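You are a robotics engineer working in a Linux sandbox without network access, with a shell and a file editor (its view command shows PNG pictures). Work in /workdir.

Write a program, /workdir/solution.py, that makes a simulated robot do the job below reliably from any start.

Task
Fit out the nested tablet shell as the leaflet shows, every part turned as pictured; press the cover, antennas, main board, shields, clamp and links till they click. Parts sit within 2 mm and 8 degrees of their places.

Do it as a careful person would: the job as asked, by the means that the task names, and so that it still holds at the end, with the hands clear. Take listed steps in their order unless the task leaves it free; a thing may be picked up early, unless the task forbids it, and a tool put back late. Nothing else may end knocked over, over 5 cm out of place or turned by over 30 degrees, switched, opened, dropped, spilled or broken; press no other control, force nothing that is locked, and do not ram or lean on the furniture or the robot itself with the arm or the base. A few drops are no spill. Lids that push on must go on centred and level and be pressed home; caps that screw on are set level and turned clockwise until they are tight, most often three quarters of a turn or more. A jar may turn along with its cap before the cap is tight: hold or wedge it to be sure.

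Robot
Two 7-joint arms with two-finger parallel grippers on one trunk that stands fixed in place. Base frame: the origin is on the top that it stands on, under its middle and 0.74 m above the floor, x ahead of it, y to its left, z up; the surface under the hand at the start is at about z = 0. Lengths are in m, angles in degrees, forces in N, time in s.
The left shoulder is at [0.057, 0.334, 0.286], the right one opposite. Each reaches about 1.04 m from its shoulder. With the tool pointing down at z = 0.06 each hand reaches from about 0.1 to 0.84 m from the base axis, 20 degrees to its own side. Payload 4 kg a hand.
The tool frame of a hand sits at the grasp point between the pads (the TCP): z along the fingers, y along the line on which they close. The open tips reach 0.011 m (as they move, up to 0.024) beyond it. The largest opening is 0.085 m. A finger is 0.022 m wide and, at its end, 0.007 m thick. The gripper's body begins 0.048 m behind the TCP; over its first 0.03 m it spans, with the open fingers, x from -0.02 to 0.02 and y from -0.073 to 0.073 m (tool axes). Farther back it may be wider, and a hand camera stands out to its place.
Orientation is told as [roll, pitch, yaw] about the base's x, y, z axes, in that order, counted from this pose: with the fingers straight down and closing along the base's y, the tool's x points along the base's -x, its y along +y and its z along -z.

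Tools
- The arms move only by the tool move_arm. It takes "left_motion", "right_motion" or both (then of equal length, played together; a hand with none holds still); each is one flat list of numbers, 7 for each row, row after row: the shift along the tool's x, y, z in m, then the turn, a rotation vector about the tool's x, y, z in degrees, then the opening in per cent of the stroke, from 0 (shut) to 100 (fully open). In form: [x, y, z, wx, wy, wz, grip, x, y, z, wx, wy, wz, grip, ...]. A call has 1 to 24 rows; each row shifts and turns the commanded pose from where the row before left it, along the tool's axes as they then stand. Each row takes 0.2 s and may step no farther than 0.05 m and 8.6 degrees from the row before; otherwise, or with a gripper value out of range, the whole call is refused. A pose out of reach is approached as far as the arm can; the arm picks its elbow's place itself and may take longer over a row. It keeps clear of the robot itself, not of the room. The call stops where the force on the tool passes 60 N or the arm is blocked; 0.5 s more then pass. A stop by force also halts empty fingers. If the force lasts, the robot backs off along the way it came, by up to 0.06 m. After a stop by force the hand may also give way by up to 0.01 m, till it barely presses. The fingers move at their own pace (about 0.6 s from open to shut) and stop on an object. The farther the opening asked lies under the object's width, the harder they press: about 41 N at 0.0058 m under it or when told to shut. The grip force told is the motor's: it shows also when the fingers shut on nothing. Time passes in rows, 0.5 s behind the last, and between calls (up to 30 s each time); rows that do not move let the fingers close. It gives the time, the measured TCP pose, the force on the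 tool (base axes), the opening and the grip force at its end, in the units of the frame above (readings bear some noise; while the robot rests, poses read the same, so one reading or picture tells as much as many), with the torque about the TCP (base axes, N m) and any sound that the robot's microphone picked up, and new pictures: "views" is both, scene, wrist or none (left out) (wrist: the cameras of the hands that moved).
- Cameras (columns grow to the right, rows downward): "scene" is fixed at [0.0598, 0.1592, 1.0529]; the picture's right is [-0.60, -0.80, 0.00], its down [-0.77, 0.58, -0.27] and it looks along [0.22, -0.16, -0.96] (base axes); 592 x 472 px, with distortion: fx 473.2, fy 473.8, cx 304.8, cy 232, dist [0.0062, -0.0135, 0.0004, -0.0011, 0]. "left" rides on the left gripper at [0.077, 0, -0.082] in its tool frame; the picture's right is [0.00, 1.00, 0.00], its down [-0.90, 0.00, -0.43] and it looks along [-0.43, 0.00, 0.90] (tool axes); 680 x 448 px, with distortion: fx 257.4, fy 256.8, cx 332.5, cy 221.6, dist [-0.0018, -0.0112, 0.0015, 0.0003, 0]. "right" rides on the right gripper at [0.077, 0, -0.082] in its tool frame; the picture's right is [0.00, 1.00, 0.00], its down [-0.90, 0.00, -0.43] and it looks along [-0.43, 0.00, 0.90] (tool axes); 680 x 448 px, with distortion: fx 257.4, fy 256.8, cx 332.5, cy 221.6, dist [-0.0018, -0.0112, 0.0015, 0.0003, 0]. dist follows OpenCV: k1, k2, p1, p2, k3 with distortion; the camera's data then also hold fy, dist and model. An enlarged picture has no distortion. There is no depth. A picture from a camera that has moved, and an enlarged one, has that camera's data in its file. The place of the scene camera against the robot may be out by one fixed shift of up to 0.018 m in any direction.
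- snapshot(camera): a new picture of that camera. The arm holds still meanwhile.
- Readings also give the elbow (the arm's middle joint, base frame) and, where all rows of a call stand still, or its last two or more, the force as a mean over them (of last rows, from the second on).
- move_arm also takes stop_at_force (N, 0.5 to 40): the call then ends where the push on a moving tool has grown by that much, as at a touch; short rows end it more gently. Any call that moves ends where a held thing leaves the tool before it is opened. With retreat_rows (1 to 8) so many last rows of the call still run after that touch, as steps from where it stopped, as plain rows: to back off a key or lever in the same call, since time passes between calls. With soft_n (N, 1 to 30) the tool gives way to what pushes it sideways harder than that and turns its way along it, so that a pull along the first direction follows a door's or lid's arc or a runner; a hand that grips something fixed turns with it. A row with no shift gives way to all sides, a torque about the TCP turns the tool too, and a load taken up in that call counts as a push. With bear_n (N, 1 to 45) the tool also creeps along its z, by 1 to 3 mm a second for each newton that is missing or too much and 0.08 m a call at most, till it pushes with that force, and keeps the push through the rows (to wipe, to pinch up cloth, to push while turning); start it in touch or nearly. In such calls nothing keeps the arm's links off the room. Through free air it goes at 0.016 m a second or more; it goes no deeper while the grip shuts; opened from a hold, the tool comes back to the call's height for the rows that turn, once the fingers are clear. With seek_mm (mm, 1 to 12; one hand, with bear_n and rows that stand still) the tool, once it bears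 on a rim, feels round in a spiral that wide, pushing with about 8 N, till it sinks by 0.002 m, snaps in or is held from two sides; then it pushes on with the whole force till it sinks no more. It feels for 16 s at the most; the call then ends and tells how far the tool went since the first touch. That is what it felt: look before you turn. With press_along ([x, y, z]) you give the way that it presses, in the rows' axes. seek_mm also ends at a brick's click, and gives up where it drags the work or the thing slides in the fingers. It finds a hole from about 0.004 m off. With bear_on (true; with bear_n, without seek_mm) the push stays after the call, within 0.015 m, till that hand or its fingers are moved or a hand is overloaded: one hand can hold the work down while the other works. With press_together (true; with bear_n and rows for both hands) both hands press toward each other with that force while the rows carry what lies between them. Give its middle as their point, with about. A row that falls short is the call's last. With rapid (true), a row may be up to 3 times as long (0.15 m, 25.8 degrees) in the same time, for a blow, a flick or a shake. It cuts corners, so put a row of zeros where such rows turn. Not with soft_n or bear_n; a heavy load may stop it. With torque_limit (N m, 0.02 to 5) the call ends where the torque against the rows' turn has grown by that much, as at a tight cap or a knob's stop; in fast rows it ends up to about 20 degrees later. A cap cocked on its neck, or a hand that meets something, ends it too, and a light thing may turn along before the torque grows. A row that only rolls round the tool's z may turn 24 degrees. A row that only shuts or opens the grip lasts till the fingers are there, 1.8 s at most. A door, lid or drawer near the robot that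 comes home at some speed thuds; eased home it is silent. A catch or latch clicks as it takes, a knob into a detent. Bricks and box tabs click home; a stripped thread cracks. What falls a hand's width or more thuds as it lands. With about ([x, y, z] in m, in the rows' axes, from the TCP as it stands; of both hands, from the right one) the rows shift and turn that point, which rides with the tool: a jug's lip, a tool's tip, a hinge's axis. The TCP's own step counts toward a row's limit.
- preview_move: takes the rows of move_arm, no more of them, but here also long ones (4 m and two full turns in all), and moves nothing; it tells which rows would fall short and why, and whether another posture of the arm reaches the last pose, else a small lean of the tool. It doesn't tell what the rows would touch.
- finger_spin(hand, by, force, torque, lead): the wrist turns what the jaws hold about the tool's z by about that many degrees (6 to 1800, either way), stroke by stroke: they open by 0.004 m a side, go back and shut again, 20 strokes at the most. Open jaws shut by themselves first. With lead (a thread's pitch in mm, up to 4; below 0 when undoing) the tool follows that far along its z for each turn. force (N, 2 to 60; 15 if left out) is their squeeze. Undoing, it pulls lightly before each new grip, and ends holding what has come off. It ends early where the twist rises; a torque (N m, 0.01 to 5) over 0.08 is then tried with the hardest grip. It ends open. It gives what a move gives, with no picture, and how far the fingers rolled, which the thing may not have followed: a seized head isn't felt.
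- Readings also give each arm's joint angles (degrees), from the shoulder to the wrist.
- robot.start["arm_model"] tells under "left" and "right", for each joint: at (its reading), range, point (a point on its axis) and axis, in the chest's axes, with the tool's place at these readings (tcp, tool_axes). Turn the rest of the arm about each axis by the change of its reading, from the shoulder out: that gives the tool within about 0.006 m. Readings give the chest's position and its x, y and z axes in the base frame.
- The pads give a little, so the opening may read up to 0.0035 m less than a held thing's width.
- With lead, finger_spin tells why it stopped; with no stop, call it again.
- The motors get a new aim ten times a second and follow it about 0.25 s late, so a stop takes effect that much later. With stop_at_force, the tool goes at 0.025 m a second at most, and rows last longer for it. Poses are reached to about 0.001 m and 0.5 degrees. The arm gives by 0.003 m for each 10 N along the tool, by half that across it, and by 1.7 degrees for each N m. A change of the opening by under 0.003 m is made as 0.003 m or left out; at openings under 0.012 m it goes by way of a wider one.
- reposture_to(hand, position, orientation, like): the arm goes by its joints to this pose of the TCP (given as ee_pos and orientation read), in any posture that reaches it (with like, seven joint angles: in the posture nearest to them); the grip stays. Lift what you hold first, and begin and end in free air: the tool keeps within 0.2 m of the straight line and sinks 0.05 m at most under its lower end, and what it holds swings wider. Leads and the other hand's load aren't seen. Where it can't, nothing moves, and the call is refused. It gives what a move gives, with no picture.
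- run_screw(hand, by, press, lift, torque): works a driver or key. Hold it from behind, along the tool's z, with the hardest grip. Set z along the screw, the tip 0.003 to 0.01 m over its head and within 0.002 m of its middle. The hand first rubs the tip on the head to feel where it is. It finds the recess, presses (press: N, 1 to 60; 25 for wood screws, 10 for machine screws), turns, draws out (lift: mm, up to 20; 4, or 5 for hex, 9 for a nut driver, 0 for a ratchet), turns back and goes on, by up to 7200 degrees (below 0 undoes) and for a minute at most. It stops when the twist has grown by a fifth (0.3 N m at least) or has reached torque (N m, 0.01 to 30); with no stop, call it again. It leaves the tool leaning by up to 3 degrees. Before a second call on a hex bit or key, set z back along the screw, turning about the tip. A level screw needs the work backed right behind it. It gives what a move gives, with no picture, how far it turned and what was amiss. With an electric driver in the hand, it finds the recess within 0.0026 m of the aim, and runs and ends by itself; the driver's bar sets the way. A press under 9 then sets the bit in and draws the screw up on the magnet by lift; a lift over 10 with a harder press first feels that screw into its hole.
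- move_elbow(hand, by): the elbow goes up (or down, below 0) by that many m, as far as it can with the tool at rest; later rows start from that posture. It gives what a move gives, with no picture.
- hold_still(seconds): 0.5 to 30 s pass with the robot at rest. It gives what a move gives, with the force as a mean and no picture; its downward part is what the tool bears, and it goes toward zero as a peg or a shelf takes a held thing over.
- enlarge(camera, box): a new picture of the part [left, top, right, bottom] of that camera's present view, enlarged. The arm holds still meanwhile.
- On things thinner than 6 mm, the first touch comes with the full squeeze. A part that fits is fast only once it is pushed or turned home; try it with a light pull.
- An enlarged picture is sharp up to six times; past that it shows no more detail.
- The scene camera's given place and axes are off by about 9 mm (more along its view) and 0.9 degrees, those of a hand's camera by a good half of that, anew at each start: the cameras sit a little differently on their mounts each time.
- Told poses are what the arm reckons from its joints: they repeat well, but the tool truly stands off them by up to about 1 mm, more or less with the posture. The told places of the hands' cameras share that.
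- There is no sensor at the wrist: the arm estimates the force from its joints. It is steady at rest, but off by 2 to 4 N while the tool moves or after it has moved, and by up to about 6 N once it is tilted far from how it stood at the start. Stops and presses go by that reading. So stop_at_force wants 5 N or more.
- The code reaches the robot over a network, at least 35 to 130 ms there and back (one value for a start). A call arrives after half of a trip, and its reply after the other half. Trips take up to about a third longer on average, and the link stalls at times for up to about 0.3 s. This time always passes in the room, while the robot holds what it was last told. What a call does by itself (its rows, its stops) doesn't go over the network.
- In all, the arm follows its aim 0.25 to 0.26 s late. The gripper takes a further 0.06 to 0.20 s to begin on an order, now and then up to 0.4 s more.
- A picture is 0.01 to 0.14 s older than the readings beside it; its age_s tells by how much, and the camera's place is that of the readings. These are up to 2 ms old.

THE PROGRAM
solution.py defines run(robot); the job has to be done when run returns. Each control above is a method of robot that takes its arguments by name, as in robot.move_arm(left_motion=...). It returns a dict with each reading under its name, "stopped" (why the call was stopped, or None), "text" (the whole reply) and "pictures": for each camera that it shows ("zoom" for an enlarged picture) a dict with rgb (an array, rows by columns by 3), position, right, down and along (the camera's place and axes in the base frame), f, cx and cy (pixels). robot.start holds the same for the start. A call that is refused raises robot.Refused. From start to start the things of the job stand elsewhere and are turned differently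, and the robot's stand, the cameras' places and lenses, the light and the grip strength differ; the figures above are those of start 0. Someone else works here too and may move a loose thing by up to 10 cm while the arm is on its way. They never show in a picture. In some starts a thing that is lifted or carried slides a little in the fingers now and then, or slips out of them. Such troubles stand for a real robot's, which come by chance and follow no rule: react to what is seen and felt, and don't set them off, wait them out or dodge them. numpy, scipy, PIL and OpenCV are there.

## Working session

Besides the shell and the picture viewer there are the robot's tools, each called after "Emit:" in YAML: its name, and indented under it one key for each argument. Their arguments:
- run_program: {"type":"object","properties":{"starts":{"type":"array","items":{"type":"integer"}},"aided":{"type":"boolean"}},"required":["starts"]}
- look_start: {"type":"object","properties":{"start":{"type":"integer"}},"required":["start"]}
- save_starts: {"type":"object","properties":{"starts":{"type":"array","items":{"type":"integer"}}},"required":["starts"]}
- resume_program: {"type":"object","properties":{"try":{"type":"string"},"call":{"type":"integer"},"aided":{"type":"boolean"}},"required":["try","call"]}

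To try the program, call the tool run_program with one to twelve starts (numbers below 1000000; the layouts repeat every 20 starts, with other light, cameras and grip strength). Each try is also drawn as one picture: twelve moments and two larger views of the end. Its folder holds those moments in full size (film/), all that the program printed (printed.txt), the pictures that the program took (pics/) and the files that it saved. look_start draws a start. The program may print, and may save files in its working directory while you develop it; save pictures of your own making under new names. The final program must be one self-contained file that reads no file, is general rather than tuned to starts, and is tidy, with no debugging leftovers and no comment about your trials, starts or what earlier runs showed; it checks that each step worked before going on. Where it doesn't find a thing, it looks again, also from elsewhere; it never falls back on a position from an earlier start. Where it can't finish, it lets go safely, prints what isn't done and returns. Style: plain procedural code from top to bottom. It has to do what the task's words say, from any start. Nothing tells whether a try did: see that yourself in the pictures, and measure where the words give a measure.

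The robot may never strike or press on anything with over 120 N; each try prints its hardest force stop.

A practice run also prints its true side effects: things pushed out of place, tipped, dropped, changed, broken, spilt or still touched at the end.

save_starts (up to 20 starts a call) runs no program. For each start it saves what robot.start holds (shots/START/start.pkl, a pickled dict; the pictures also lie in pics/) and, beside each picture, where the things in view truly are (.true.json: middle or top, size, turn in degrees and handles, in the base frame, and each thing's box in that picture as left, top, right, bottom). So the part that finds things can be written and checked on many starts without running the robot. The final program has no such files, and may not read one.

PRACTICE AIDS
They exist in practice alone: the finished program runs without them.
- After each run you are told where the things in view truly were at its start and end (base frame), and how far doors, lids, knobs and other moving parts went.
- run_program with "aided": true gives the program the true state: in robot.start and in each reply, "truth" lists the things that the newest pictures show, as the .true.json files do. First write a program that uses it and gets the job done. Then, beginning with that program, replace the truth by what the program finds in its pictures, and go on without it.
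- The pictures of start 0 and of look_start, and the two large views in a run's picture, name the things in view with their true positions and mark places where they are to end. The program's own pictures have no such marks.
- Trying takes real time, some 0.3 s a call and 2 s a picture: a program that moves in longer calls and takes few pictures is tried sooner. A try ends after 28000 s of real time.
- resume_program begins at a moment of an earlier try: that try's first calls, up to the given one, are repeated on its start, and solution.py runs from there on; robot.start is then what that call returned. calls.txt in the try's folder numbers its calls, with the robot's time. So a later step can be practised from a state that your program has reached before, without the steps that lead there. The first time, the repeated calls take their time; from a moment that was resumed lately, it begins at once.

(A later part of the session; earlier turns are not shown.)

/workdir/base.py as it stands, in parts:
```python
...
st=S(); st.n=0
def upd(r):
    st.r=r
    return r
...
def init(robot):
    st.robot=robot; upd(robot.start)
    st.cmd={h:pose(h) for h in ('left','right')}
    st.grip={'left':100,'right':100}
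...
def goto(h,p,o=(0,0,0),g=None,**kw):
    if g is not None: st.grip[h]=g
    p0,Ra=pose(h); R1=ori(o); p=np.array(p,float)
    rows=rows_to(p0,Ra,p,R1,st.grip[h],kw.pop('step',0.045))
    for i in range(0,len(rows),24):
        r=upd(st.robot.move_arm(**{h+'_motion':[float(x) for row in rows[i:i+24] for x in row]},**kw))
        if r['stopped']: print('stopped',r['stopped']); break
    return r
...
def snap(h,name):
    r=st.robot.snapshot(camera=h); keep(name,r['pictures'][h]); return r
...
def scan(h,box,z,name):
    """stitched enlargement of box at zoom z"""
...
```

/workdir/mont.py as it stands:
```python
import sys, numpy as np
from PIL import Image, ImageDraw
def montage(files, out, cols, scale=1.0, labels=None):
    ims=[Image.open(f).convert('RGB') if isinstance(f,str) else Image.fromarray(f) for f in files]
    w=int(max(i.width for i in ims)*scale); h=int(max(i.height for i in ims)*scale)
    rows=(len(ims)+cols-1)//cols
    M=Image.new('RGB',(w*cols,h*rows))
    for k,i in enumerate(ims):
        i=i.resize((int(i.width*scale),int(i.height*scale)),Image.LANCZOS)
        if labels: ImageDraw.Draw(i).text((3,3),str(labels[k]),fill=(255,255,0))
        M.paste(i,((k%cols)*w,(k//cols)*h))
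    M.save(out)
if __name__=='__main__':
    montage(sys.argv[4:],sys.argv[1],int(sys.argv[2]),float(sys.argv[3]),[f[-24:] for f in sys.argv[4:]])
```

View /workdir/runs/004_start0/shells.png

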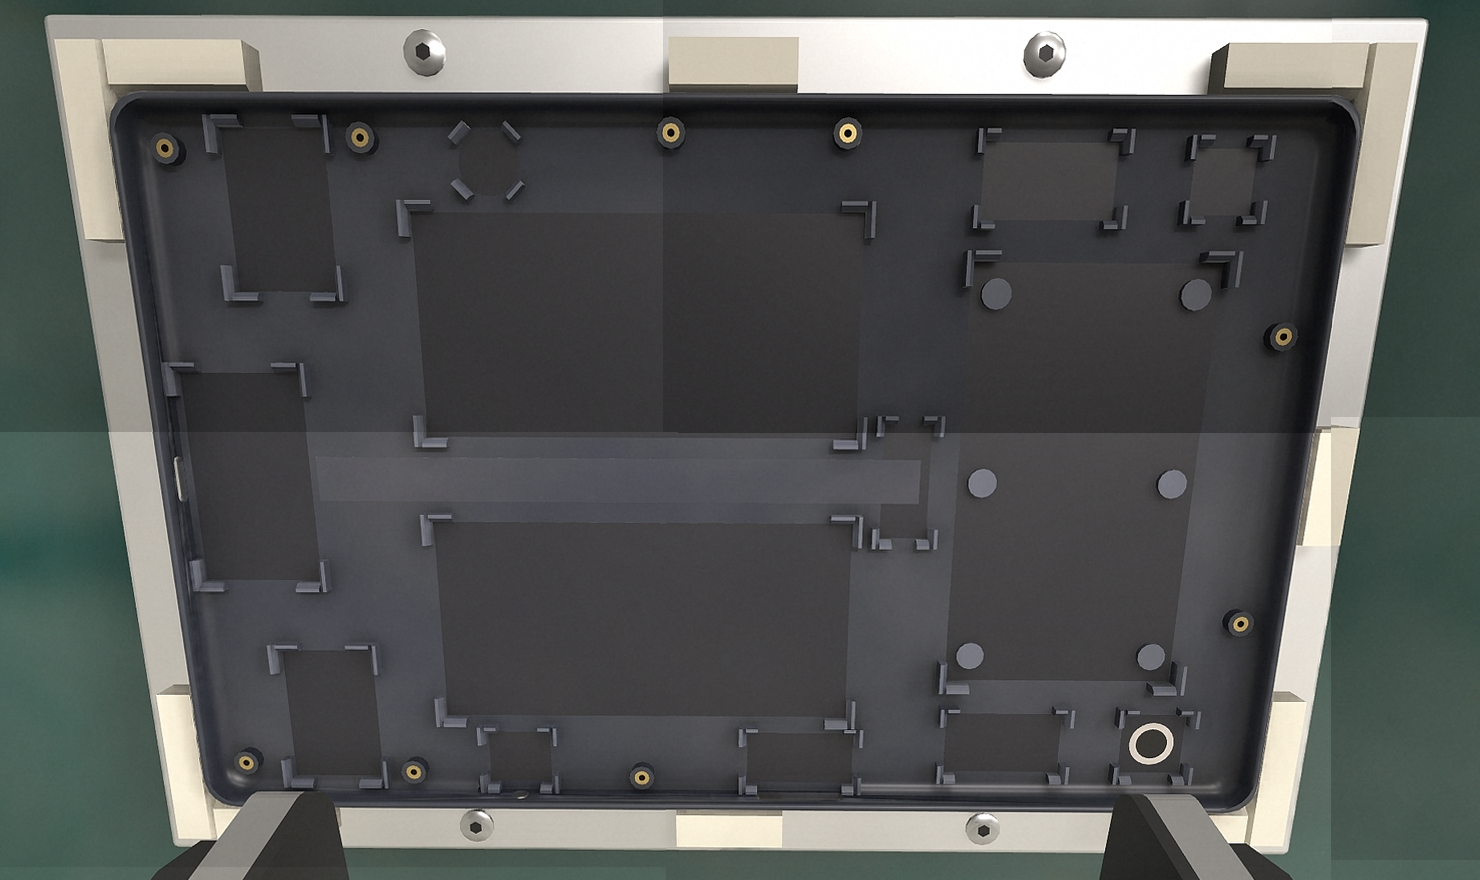

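View /workdir/runs/004_start0/matls.png

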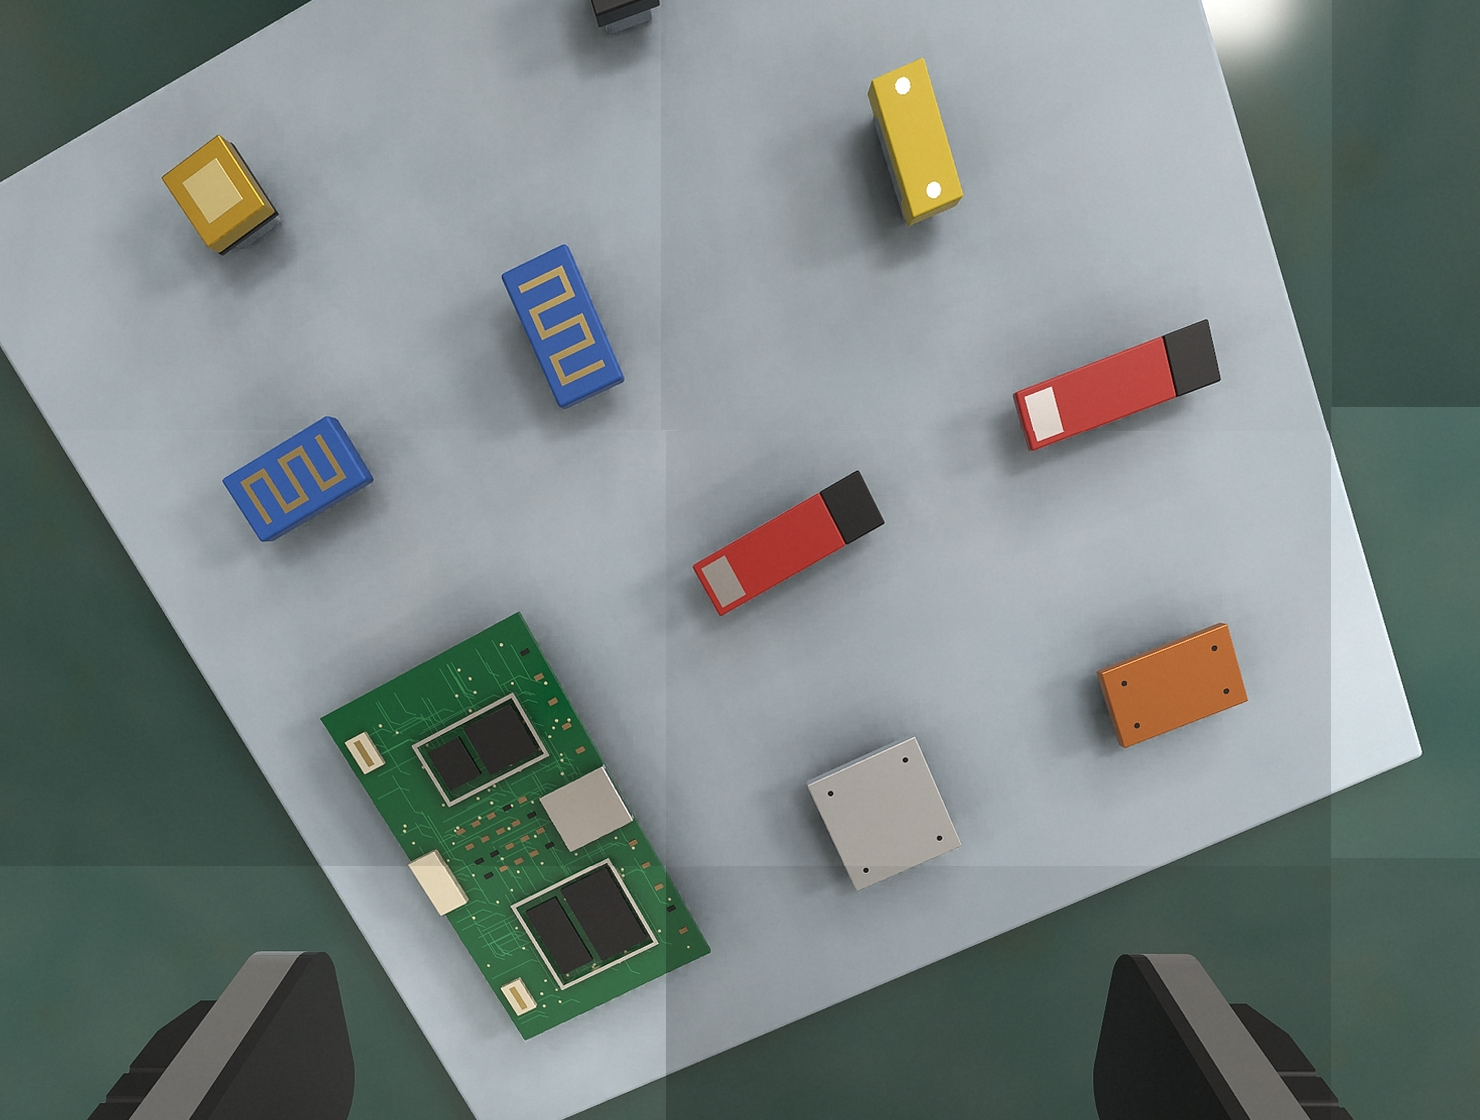

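View /workdir/runs/004_start0/matrs.png

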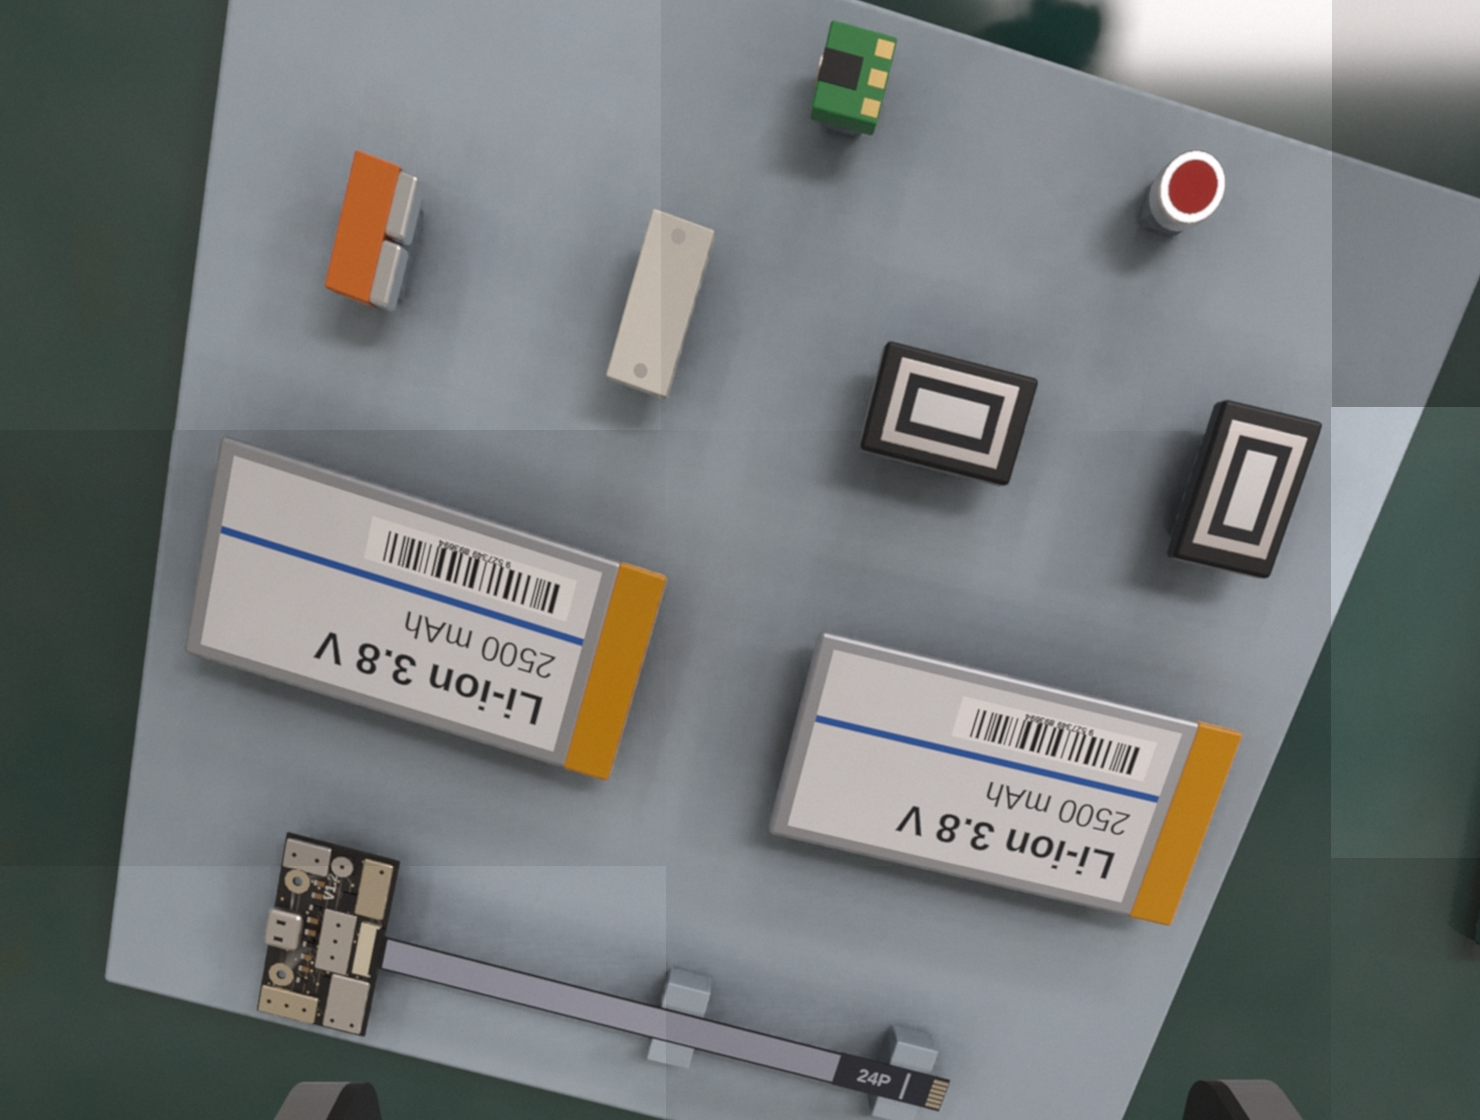

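```bash
cd /workdir; cat shots/*/pics/*.true.json | grep -o '"name": "[^"]*"' | sort | uniq -c
cat base.py > solution.py; cat >> solution.py <<'E'
def run(robot):
    init(robot)
    V=dict(views='none')
    goto('right',(0.35,-0.50,0.30),(0,0,0),100,**V)
    goto('left',(0.47,-0.10,0.25),(0,-35,0),100,**V)
    goto('left',(0.55,-0.14,0.12),(0,-25,0),100,**V)
    snap('left','leaf')
    scan('left',(200,100,470,280),5,'leafs')
    goto('left',(0.60,-0.14,0.24),(0,-35,0),100,**V)
    snap('left','leaf2')
    scan('left',(200,50,470,280),4,'leafs2')
    goto('left',(0.56,0.06,0.12),(0,-25,0),100,**V)
    snap('left','leaf3')
    scan('left',(200,100,470,280),5,'leafs3')
    goto('left',(0.40,0.03,0.2),(0,-20,0),100,**V)
    goto('left',(0.25,0.03,0.07),(0,-40,0),100,**V)
    snap('left','sh1')
    scan('left',(150,110,520,280),4,'sh1s')
    goto('left',(0.25,0.03,0.15),(0,-30,0),100,**V)
    goto('left',(0.27,0.33,0.15),(0,-30,0),100,**V)
    goto('left',(0.27,0.33,0.09),(0,-30,30),100,**V)
    snap('left','ml1')
    scan('left',(150,60,520,280),4,'ml1s')
    goto('left',(0.27,0.33,0.2),(0,0,0),100,**V)
    goto('left',(0.33,-0.22,0.2),(0,0,0),100,**V)
    goto('left',(0.33,-0.24,0.09),(0,-35,-80),100,**V)
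    snap('left','mr1')
    scan('left',(100,60,560,280),4,'mr1s')
E
```

```text
     63 "name": "antenna"
    120 "name": "battery cell"
      6 "name": "battery link"
     60 "name": "front camera"
     54 "name": "headphone jack"
     60 "name": "kitted charging board"
     60 "name": "large shield"
     60 "name": "main board"
     60 "name": "port cover"
     60 "name": "rear camera"
     60 "name": "ribbon clamp"
     60 "name": "small shield"
    120 "name": "speaker box"
     57 "name": "vibration motor"
     60 "name": "volume key block"
```

Emit:
run_program:
  starts: [0]
  aided: true

```text
start 0: the program ran to its end; ended at 37 s after 67 calls; force stops 0; side effects: none; picture: runs/005_start0/film.png
truly, at the start (base frame, m): kitted charging board middle [0.401, -0.368, 0.015], turned 74.0 degrees; vibration motor middle [0.255, -0.193, 0.016], turned -106.0 degrees; headphone jack middle [0.237, -0.254, 0.016], turned 166.0 degrees; volume key block middle [0.261, -0.342, 0.016], turned -20.0 degrees; rear camera middle [0.266, 0.265, 0.016], turned -59.0 degrees; front camera middle [0.231, 0.342, 0.016], turned -73.0 degrees; battery cell middle [0.366, -0.22, 0.015], turned -104.0 degrees; speaker box middle [0.308, -0.177, 0.016], turned -103.0 degrees; battery cell middle [0.33, -0.339, 0.015], turned -108.0 degrees; speaker box middle [0.293, -0.235, 0.016], turned -14.0 degrees; port cover middle [0.273, -0.29, 0.015], turned -109.0 degrees; ribbon clamp middle [0.258, 0.396, 0.016], turned -69.0 degrees; main board middle [0.394, 0.314, 0.015], turned -63.0 degrees; large shield middle [0.39, 0.396, 0.012], turned 25.0 degrees; small shield middle [0.361, 0.457, 0.012], turned -68.0 degrees; antenna middle [0.317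, 0.274, 0.016], turned -62.0 degrees
truly, at the end (base frame, m): kitted charging board middle [0.401, -0.368, 0.015], turned 74.0 degrees; vibration motor middle [0.255, -0.193, 0.016], turned -106.0 degrees; headphone jack middle [0.237, -0.254, 0.016], turned 166.0 degrees; volume key block middle [0.261, -0.342, 0.016], turned -20.0 degrees; rear camera middle [0.266, 0.265, 0.016], turned -59.0 degrees; battery cell middle [0.366, -0.22, 0.015], turned -104.0 degrees; speaker box middle [0.308, -0.177, 0.016], turned -103.0 degrees; battery cell middle [0.33, -0.339, 0.015], turned -108.0 degrees; speaker box middle [0.293, -0.235, 0.016], turned -14.0 degrees; port cover middle [0.273, -0.29, 0.015], turned -109.0 degrees; large shield middle [0.39, 0.396, 0.012], turned 25.0 degrees; small shield middle [0.361, 0.457, 0.012], turned -68.0 degrees; battery link middle [0.3, 0.439, 0.014], turned -70.0 degrees; parts board middle [0.336, -0.276, 0.007], turned -106.0 degrees; ribbon cable middle [0.432, -0.26, 0.014], turned to 0.2 degrees (shut 0.0, open 120.0); ribbon cable middle [0.414, -0.323, 0.014], turned to -0.2 degrees (shut 0.0, open 120.0)
truly, parts that move: ribbon cable turns from 0 (shut) to 120 (open) degrees: 0.2 at the start, 0.2 to 0.2 on the way, 0.2 at the end; ribbon cable turns from 0 (shut) to 120 (open) degrees: -0.2 at the start, -0.2 to -0.2 on the way, -0.2 at the end
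```

```bash
cd /workdir; python3 - <<'E'
from PIL import Image
for n in ('leafs','leafs2','leafs3','sh1s','ml1s','mr1s'):
    Image.open(f'runs/005_start0/{n}.png').rotate(180).save(f'v/{n}.png')
E
```

```text
(no output)
```

View /workdir/v/leafs.png

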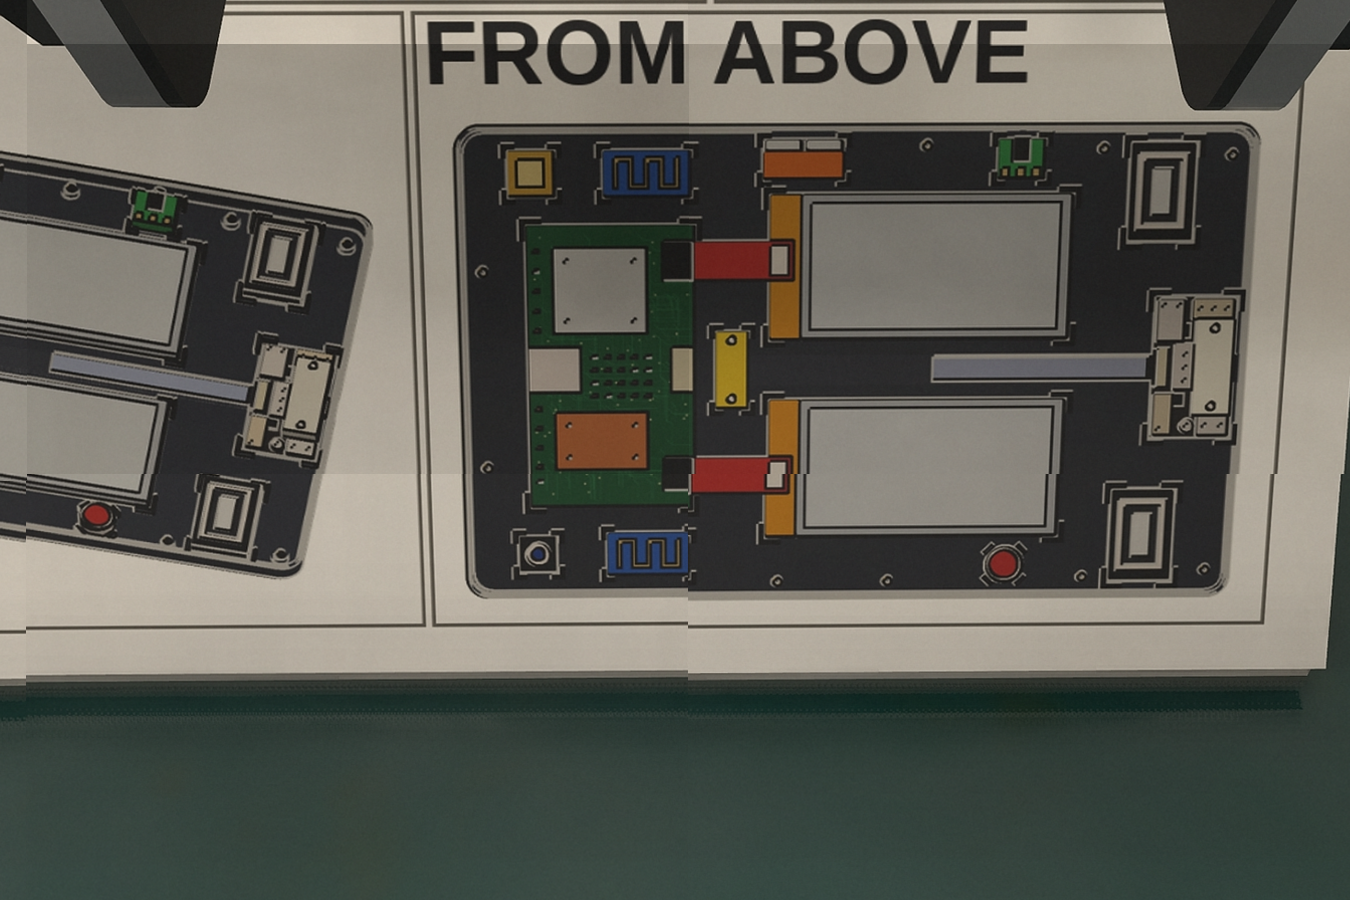

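View /workdir/v/leafs2.png

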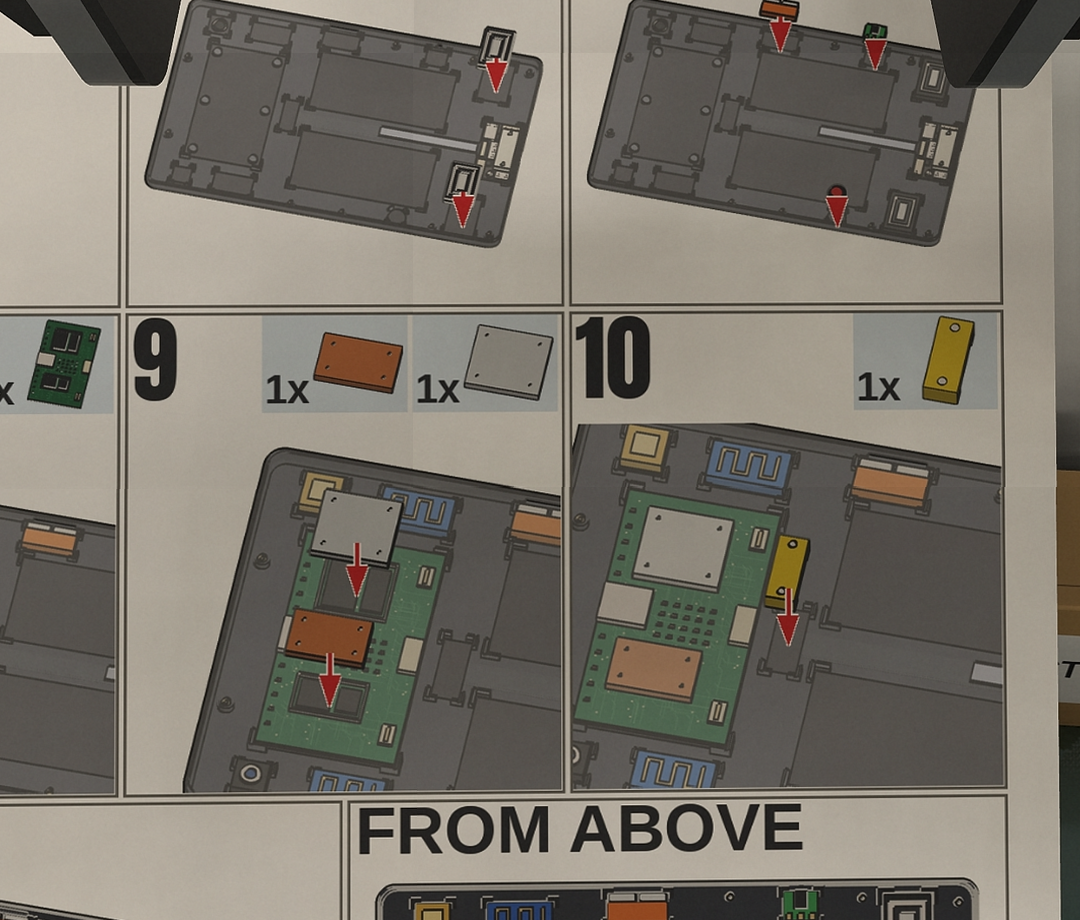

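View /workdir/v/sh1s.png

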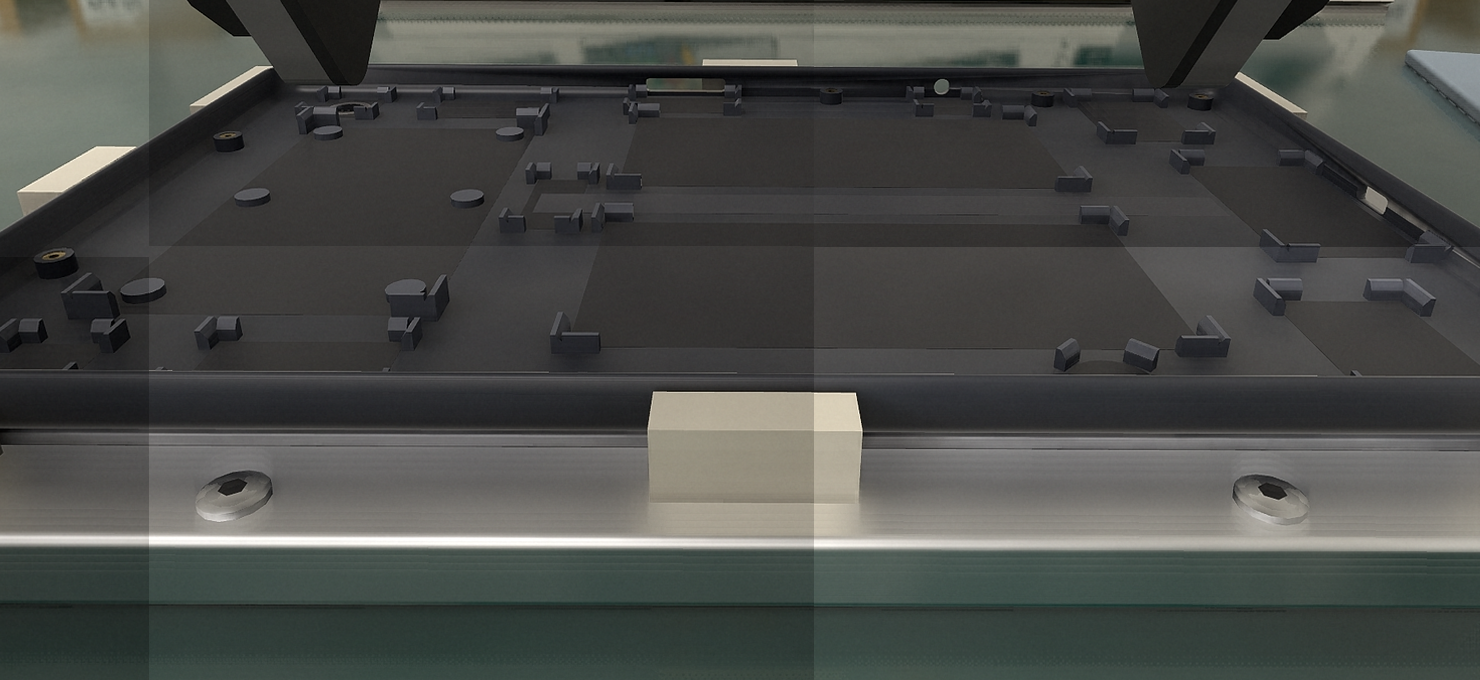

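View /workdir/v/ml1s.png

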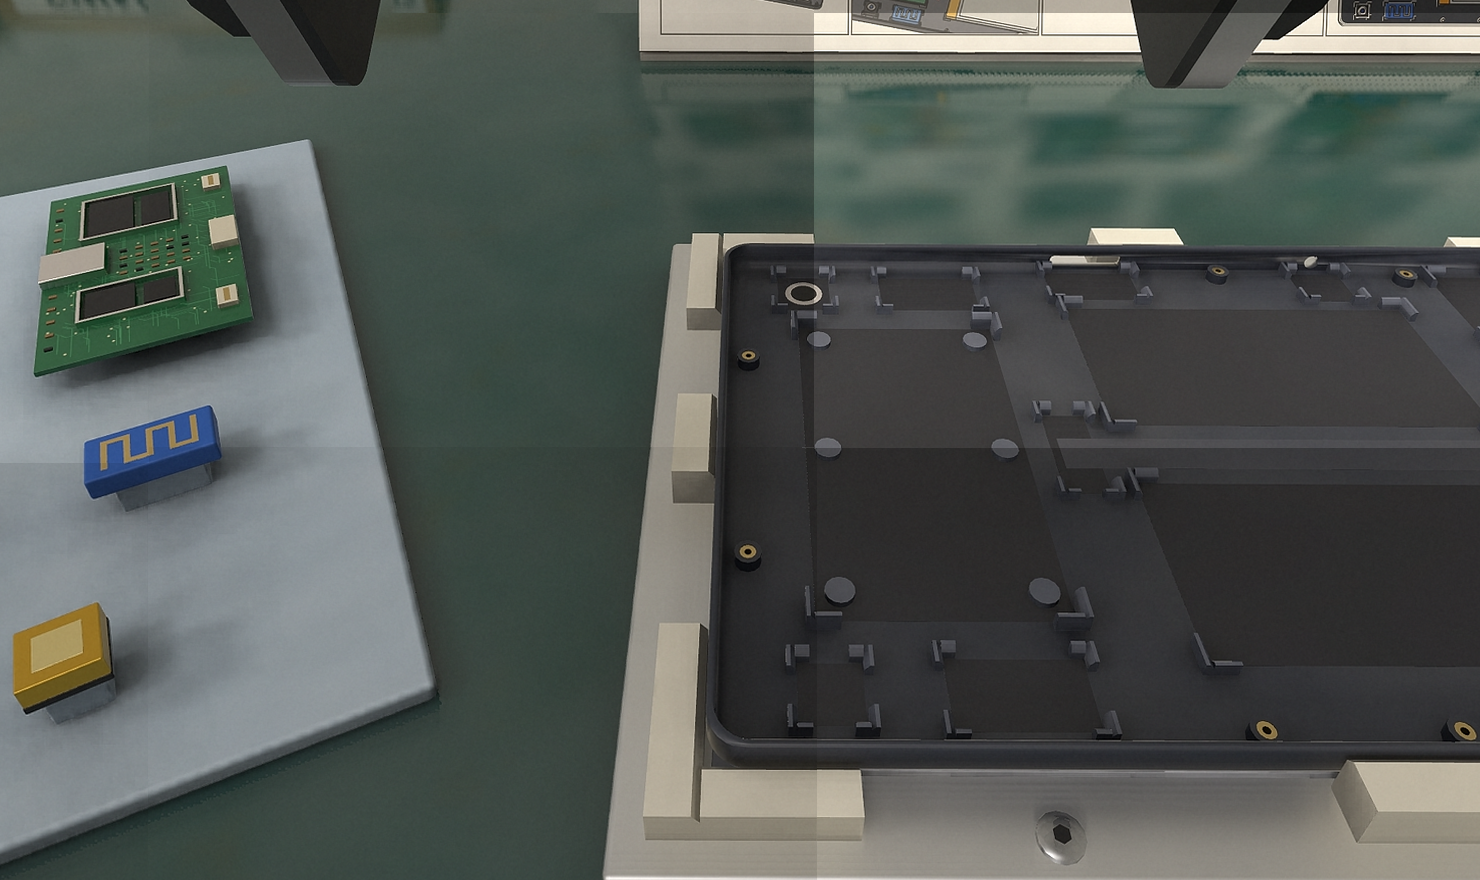

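View /workdir/v/mr1s.png

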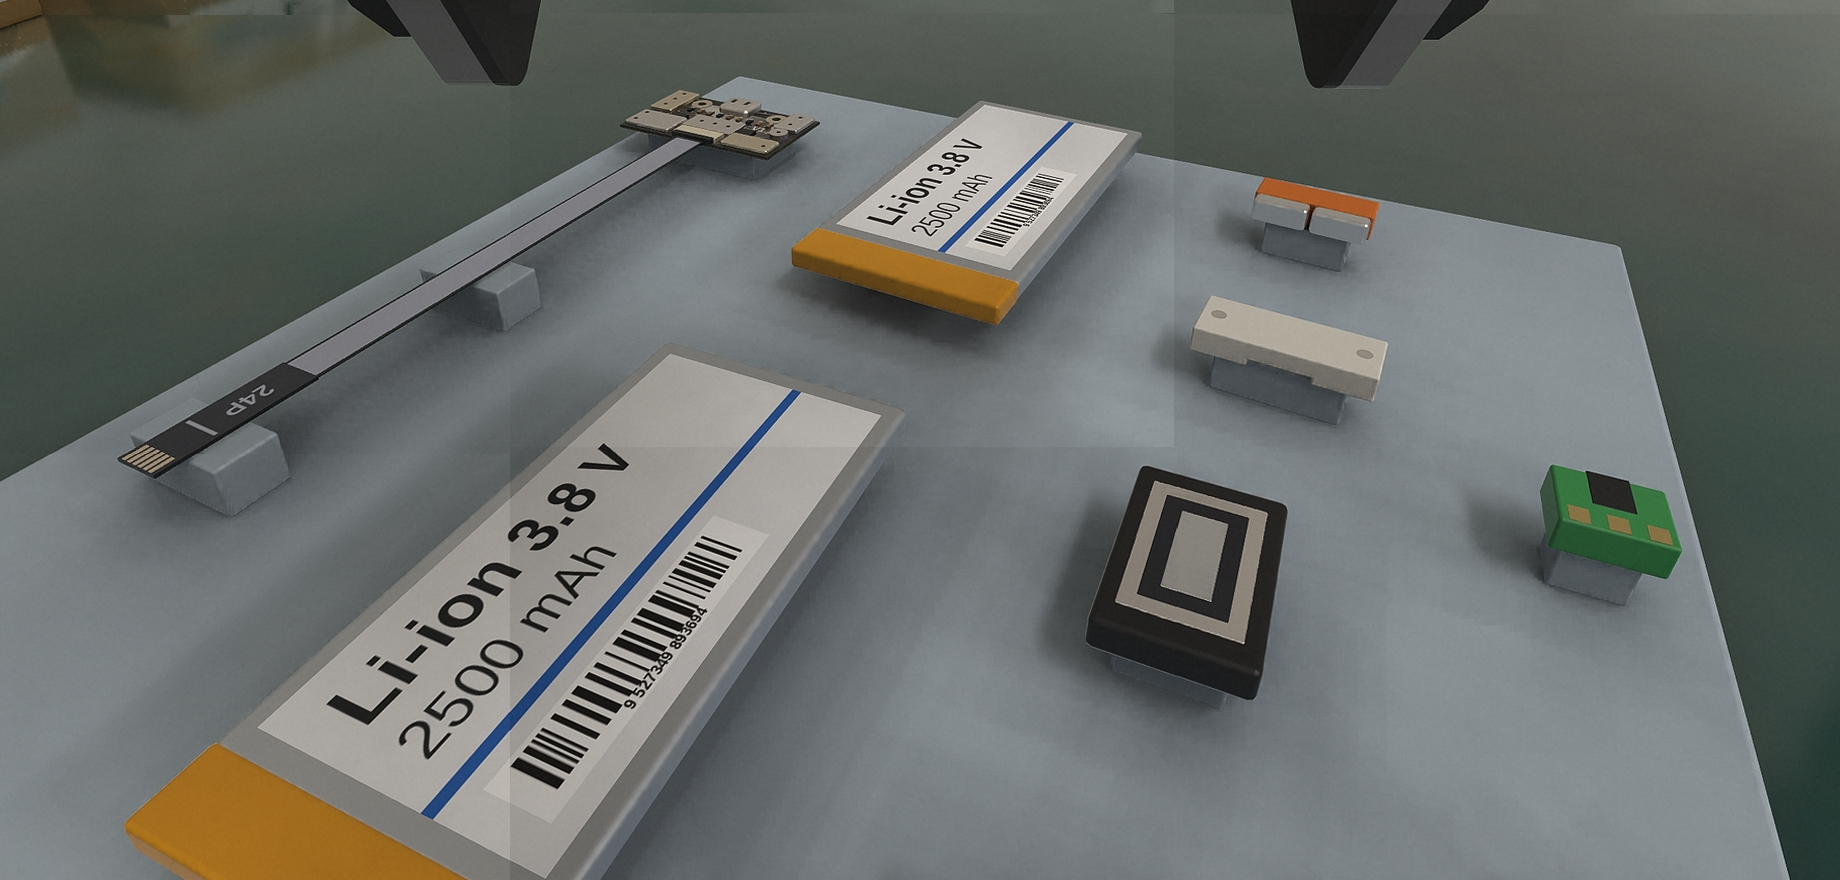

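```bash
cd /workdir
cat base.py > solution.py; cat >> solution.py <<'E'
def run(robot):
    init(robot)
    V=dict(views='none')
    goto('right',(0.35,-0.45,0.30),(0,0,0),100,**V)
    k=0
    for p,o in [((0.38,0.03,0.15),(0,0,0)),((0.36,-0.04,0.10),(0,0,0)),((0.36,0.10,0.10),(0,0,0)),((0.31,0.03,0.12),(0,-25,0)),((0.33,0.03,0.16),(0,25,0)),((0.34,0.08,0.16),(0,0,60)),((0.34,-0.03,0.16),(0,0,-60))]:
        r=goto('left',p,o,100,**V)
        for i in range(3):
            r=upd(robot.hold_still(seconds=0.5)); print(r['time'],r['left_ee_pos'],r['left_orientation'])
        r=snap('left',f'w{k}'); print({a:b for a,b in r['pictures']['left'].items() if a!='rgb'})
        tiles=[]
        for y in (20,150):
            for x in (80,250,420):
                tiles.append(robot.enlarge(camera='left',box=[x,y,x+200,y+132])['pictures']['zoom'])
                print({a:b for a,b in tiles[-1].items() if a!='rgb'})
        pickle.dump((tiles,{a:b for a,b in st.r.items() if a!='pictures'}),open(f't{k}.pkl','wb'))
        k+=1
E
```

```text
(no output)
```

Emit:
run_program:
  starts: [0]
  aided: true

```text
start 0: the program ran to its end; ended at 48 s after 78 calls; force stops 0; side effects: none; picture: runs/006_start0/film.png
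truly, at the start (base frame, m): kitted charging board middle [0.401, -0.368, 0.015], turned 74.0 degrees; vibration motor middle [0.255, -0.193, 0.016], turned -106.0 degrees; headphone jack middle [0.237, -0.254, 0.016], turned 166.0 degrees; volume key block middle [0.261, -0.342, 0.016], turned -20.0 degrees; rear camera middle [0.266, 0.265, 0.016], turned -59.0 degrees; front camera middle [0.231, 0.342, 0.016], turned -73.0 degrees; battery cell middle [0.366, -0.22, 0.015], turned -104.0 degrees; speaker box middle [0.308, -0.177, 0.016], turned -103.0 degrees; battery cell middle [0.33, -0.339, 0.015], turned -108.0 degrees; speaker box middle [0.293, -0.235, 0.016], turned -14.0 degrees; port cover middle [0.273, -0.29, 0.015], turned -109.0 degrees; ribbon clamp middle [0.258, 0.396, 0.016], turned -69.0 degrees; main board middle [0.394, 0.314, 0.015], turned -63.0 degrees; large shield middle [0.39, 0.396, 0.012], turned 25.0 degrees; small shield middle [0.361, 0.457, 0.012], turned -68.0 degrees; antenna middle [0.317, 0.274, 0.016], turned -62.0 degrees
truly, at the end (base frame, m): kitted charging board middle [0.401, -0.368, 0.015], turned 74.0 degrees; vibration motor middle [0.255, -0.193, 0.016], turned -106.0 degrees; headphone jack middle [0.237, -0.254, 0.016], turned 166.0 degrees; volume key block middle [0.261, -0.342, 0.016], turned -20.0 degrees; rear camera middle [0.266, 0.265, 0.016], turned -59.0 degrees; battery cell middle [0.366, -0.22, 0.015], turned -104.0 degrees; speaker box middle [0.308, -0.177, 0.016], turned -103.0 degrees; battery cell middle [0.33, -0.339, 0.015], turned -108.0 degrees; speaker box middle [0.293, -0.235, 0.016], turned -14.0 degrees; port cover middle [0.273, -0.29, 0.015], turned -109.0 degrees; main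 board middle [0.394, 0.314, 0.015], turned -63.0 degrees; antenna middle [0.317, 0.274, 0.016], turned -62.0 degrees; nested back shell middle [0.32, 0.03, 0.017], turned -90.0 degrees; ribbon cable middle [0.432, -0.26, 0.014], turned to 0.2 degrees (shut 0.0, open 120.0); parts board middle [0.336, -0.276, 0.007], turned -106.0 degrees; leaflet middle [0.656, -0.021, 0.133], turned -90.0 degrees
truly, parts that move: ribbon cable turns from 0 (shut) to 120 (open) degrees: 0.2 at the start, 0.2 to 0.2 on the way, 0.2 at the end
t': array([-0.8652,  0.5014,  0.0022]), 'down': array([0.4535, 0.7807, 0.4298]), 'along': array([ 0.2138,  0.3729, -0.9029]), 'f': 857.2, 'cx': 854.9, 'cy': 245.0, 'age_s': 0.13}
{'position': array([0.3007, 0.0127, 0.2408]), 'right': array([-0.8653,  0.5014,  0.0022]), 'down': array([0.4535, 0.7807, 0.4298]), 'along': array([ 0.2138,  0.3729, -0.903 ]), 'f': 872.9, 'cx': 280.5, 'cy': 244.0, 'age_s': 0.13}
{'position': array([0.3007, 0.0127, 0.2408]), 'right': array([-0.8653,  0.5014,  0.0022]), 'down': array([0.4535, 0.7807, 0.4298]), 'along': array([ 0.2138,  0.3729, -0.9029]), 'f': 845.6, 'cx': -287.5, 'cy': 245.3, 'age_s': 0.13}
45.3 [0.34, -0.0298, 0.1585] [0.2, -0.1, -59.9]
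46.4 [0.3401, -0.0298, 0.1586] [0.3, -0.1, -59.9]
47.5 [0.3401, -0.0298, 0.1585] [0.3, -0.1, -59.9]
{'position': array([0.3004, 0.036 , 0.2396]), 'right': array([0.8651, 0.5015, 0.0036]), 'down': array([ 0.451 , -0.7812,  0.4317]), 'along': array([ 0.2193, -0.3719, -0.902 ]), 'f': 257.4, 'cx': 332.5, 'cy': 221.6, 'fy': 256.8, 'dist': array([-0.0018, -0.0112,  0.0015,  0.0003,  0.    ]), 'model': 'radial', 'age_s': 0.109}
{'position': array([0.3004, 0.036 , 0.2396]), 'right': array([0.8651, 0.5015, 0.0036]), 'down': array([ 0.451 , -0.7812,  0.4317]), 'along': array([ 0.2193, -0.3719, -0.902 ]), 'f': 819.4, 'cx': 842.0, 'cy': 671.5, 'age_s': 0.129}
{'position': array([0.3004, 0.036 , 0.2396]), 'right': array([0.8651, 0.5015, 0.0036]), 'down': array([ 0.451 , -0.7812,  0.4317]), 'along': array([ 0.2193, -0.3719, -0.902 ]), 'f': 856.7, 'cx': 280.9, 'cy': 681.3, 'age_s': 0.106}
{'position': array([0.3004, 0.036 , 0.2396]), 'right': array([0.8651, 0.5015, 0.0036]), 'down': array([ 0.451 , -0.7812,  0.4317]), 'along': array([ 0.2193, -0.3719, -0.902 ]), 'f': 799.4, 'cx': -267.9, 'cy': 666.0, 'age_s': 0.129}
{'position': array([0.3004, 0.036 , 0.2396]), 'right': array([0.8651, 0.5015, 0.0037]), 'down': array([ 0.451 , -0.7812,  0.4316]), 'along': array([ 0.2193, -0.3718, -0.902 ]), 'f': 857.2, 'cx': 854.9, 'cy': 245.0, 'age_s': 0.106}
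{'position': array([0.3004, 0.036 , 0.2396]), 'right': array([0.8651, 0.5015, 0.0036]), 'down': array([ 0.451 , -0.7812,  0.4317]), 'along': array([ 0.2193, -0.3719, -0.902 ]), 'f': 872.9, 'cx': 280.5, 'cy': 244.0, 'age_s': 0.129}
{'position': array([0.3004, 0.036 , 0.2396]), 'right': array([0.8651, 0.5015, 0.0036]), 'down': array([ 0.451 , -0.7812,  0.4317]), 'along': array([ 0.2193, -0.3719, -0.902 ]), 'f': 845.6, 'cx': -287.5, 'cy': 245.3, 'age_s': 0.12}
```

```bash
cd /workdir; grep -v position runs/006_start0/printed.txt; cat > geo.py <<'E'
import numpy as np, cv2, pickle
def load(f): return pickle.load(open(f,'rb'))
def camR(p):
    R=np.array([p['right'],p['down'],p['along']],float).T
    u,_,v=np.linalg.svd(R); return u@v
def proj(p,X,C=None,R=None):
    C=np.array(p['position']) if C is None else C; R=camR(p) if R is None else R
    q=(np.asarray(X,float)-C)@R
    x=q[...,0]/q[...,2]; y=q[...,1]/q[...,2]
    if 'dist' in p:
        k1,k2,p1,p2,k3=p['dist']; r=x*x+y*y; d=1+k1*r+k2*r*r+k3*r**3
        x,y=x*d+2*p1*x*y+p2*(r+2*x*x), y*d+p1*(r+2*y*y)+2*p2*x*y
    return np.stack([p['cx']+p['f']*x,p['cy']+p.get('fy',p['f'])*y],-1)
def ortho(p,c,size,res,z,yaw=-90,C=None,R=None):
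    """picture with local x right, local y up"""
    a=np.radians(yaw); ex=np.array([np.cos(a),np.sin(a),0]); ey=np.array([-np.sin(a),np.cos(a),0])
    W,H=int(size[0]/res),int(size[1]/res)
    u=(np.arange(W)-(W-1)/2)*res; v=-(np.arange(H)-(H-1)/2)*res
    X=np.array([c[0],c[1],z])+u[None,:,None]*ex+v[:,None,None]*ey
    uv=proj(p,X,C,R).astype(np.float32)
    im=cv2.remap(p['rgb'],uv[...,0],uv[...,1],cv2.INTER_CUBIC)
    h,w=p['rgb'].shape[:2]
    m=(uv[...,0]>1)&(uv[...,0]<w-2)&(uv[...,1]>1)&(uv[...,1]<h-2)
    return im,m
E
python3 - <<'E'
from geo import *
from PIL import Image
tiles,r=load('runs/006_start0/t4.pkl')
out=None
for t in tiles:
    im,m=ortho(t,(0.32,0.03),(0.3,0.2),0.0002,0.012)
    if out is None: out=im*0
    out[m]=im[m]
Image.fromarray(out).save('v/o.png')
E
```

```text
7.8 [0.3802, 0.031, 0.1502] [0.0, -0.1, 0.1]
8.9 [0.3802, 0.031, 0.1502] [0.0, -0.1, 0.1]
10.0 [0.3802, 0.031, 0.1502] [0.0, -0.1, 0.1]
12.8 [0.3599, -0.0398, 0.1002] [-0.1, -0.1, 0.1]
13.8 [0.3599, -0.0398, 0.1002] [0.0, -0.1, 0.1]
14.9 [0.3599, -0.0398, 0.1002] [0.0, -0.1, 0.1]
18.9 [0.36, 0.0979, 0.1003] [0.1, 0.2, 0.0]
20.0 [0.36, 0.0979, 0.1003] [0.1, 0.2, 0.0]
21.1 [0.36, 0.0978, 0.1003] [0.1, 0.2, 0.0]
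25.2 [0.3101, 0.0318, 0.1196] [-0.2, -24.7, -0.1]
26.3 [0.3101, 0.0318, 0.1196] [-0.2, -24.7, -0.1]
27.4 [0.3101, 0.0318, 0.1196] [-0.2, -24.7, -0.1]
31.3 [0.3299, 0.0295, 0.1604] [0.0, 24.6, 0.1]
32.4 [0.3299, 0.0295, 0.1605] [0.0, 24.6, 0.1]
33.5 [0.3299, 0.0295, 0.1605] [0.0, 24.6, 0.1]
37.7 [0.3398, 0.08, 0.1596] [0.1, 0.0, 59.9]
38.8 [0.3398, 0.08, 0.1595] [0.1, 0.0, 59.9]
39.9 [0.3398, 0.08, 0.1595] [0.1, 0.0, 59.9]
45.3 [0.34, -0.0298, 0.1585] [0.2, -0.1, -59.9]
46.4 [0.3401, -0.0298, 0.1586] [0.3, -0.1, -59.9]
47.5 [0.3401, -0.0298, 0.1585] [0.3, -0.1, -59.9]
```

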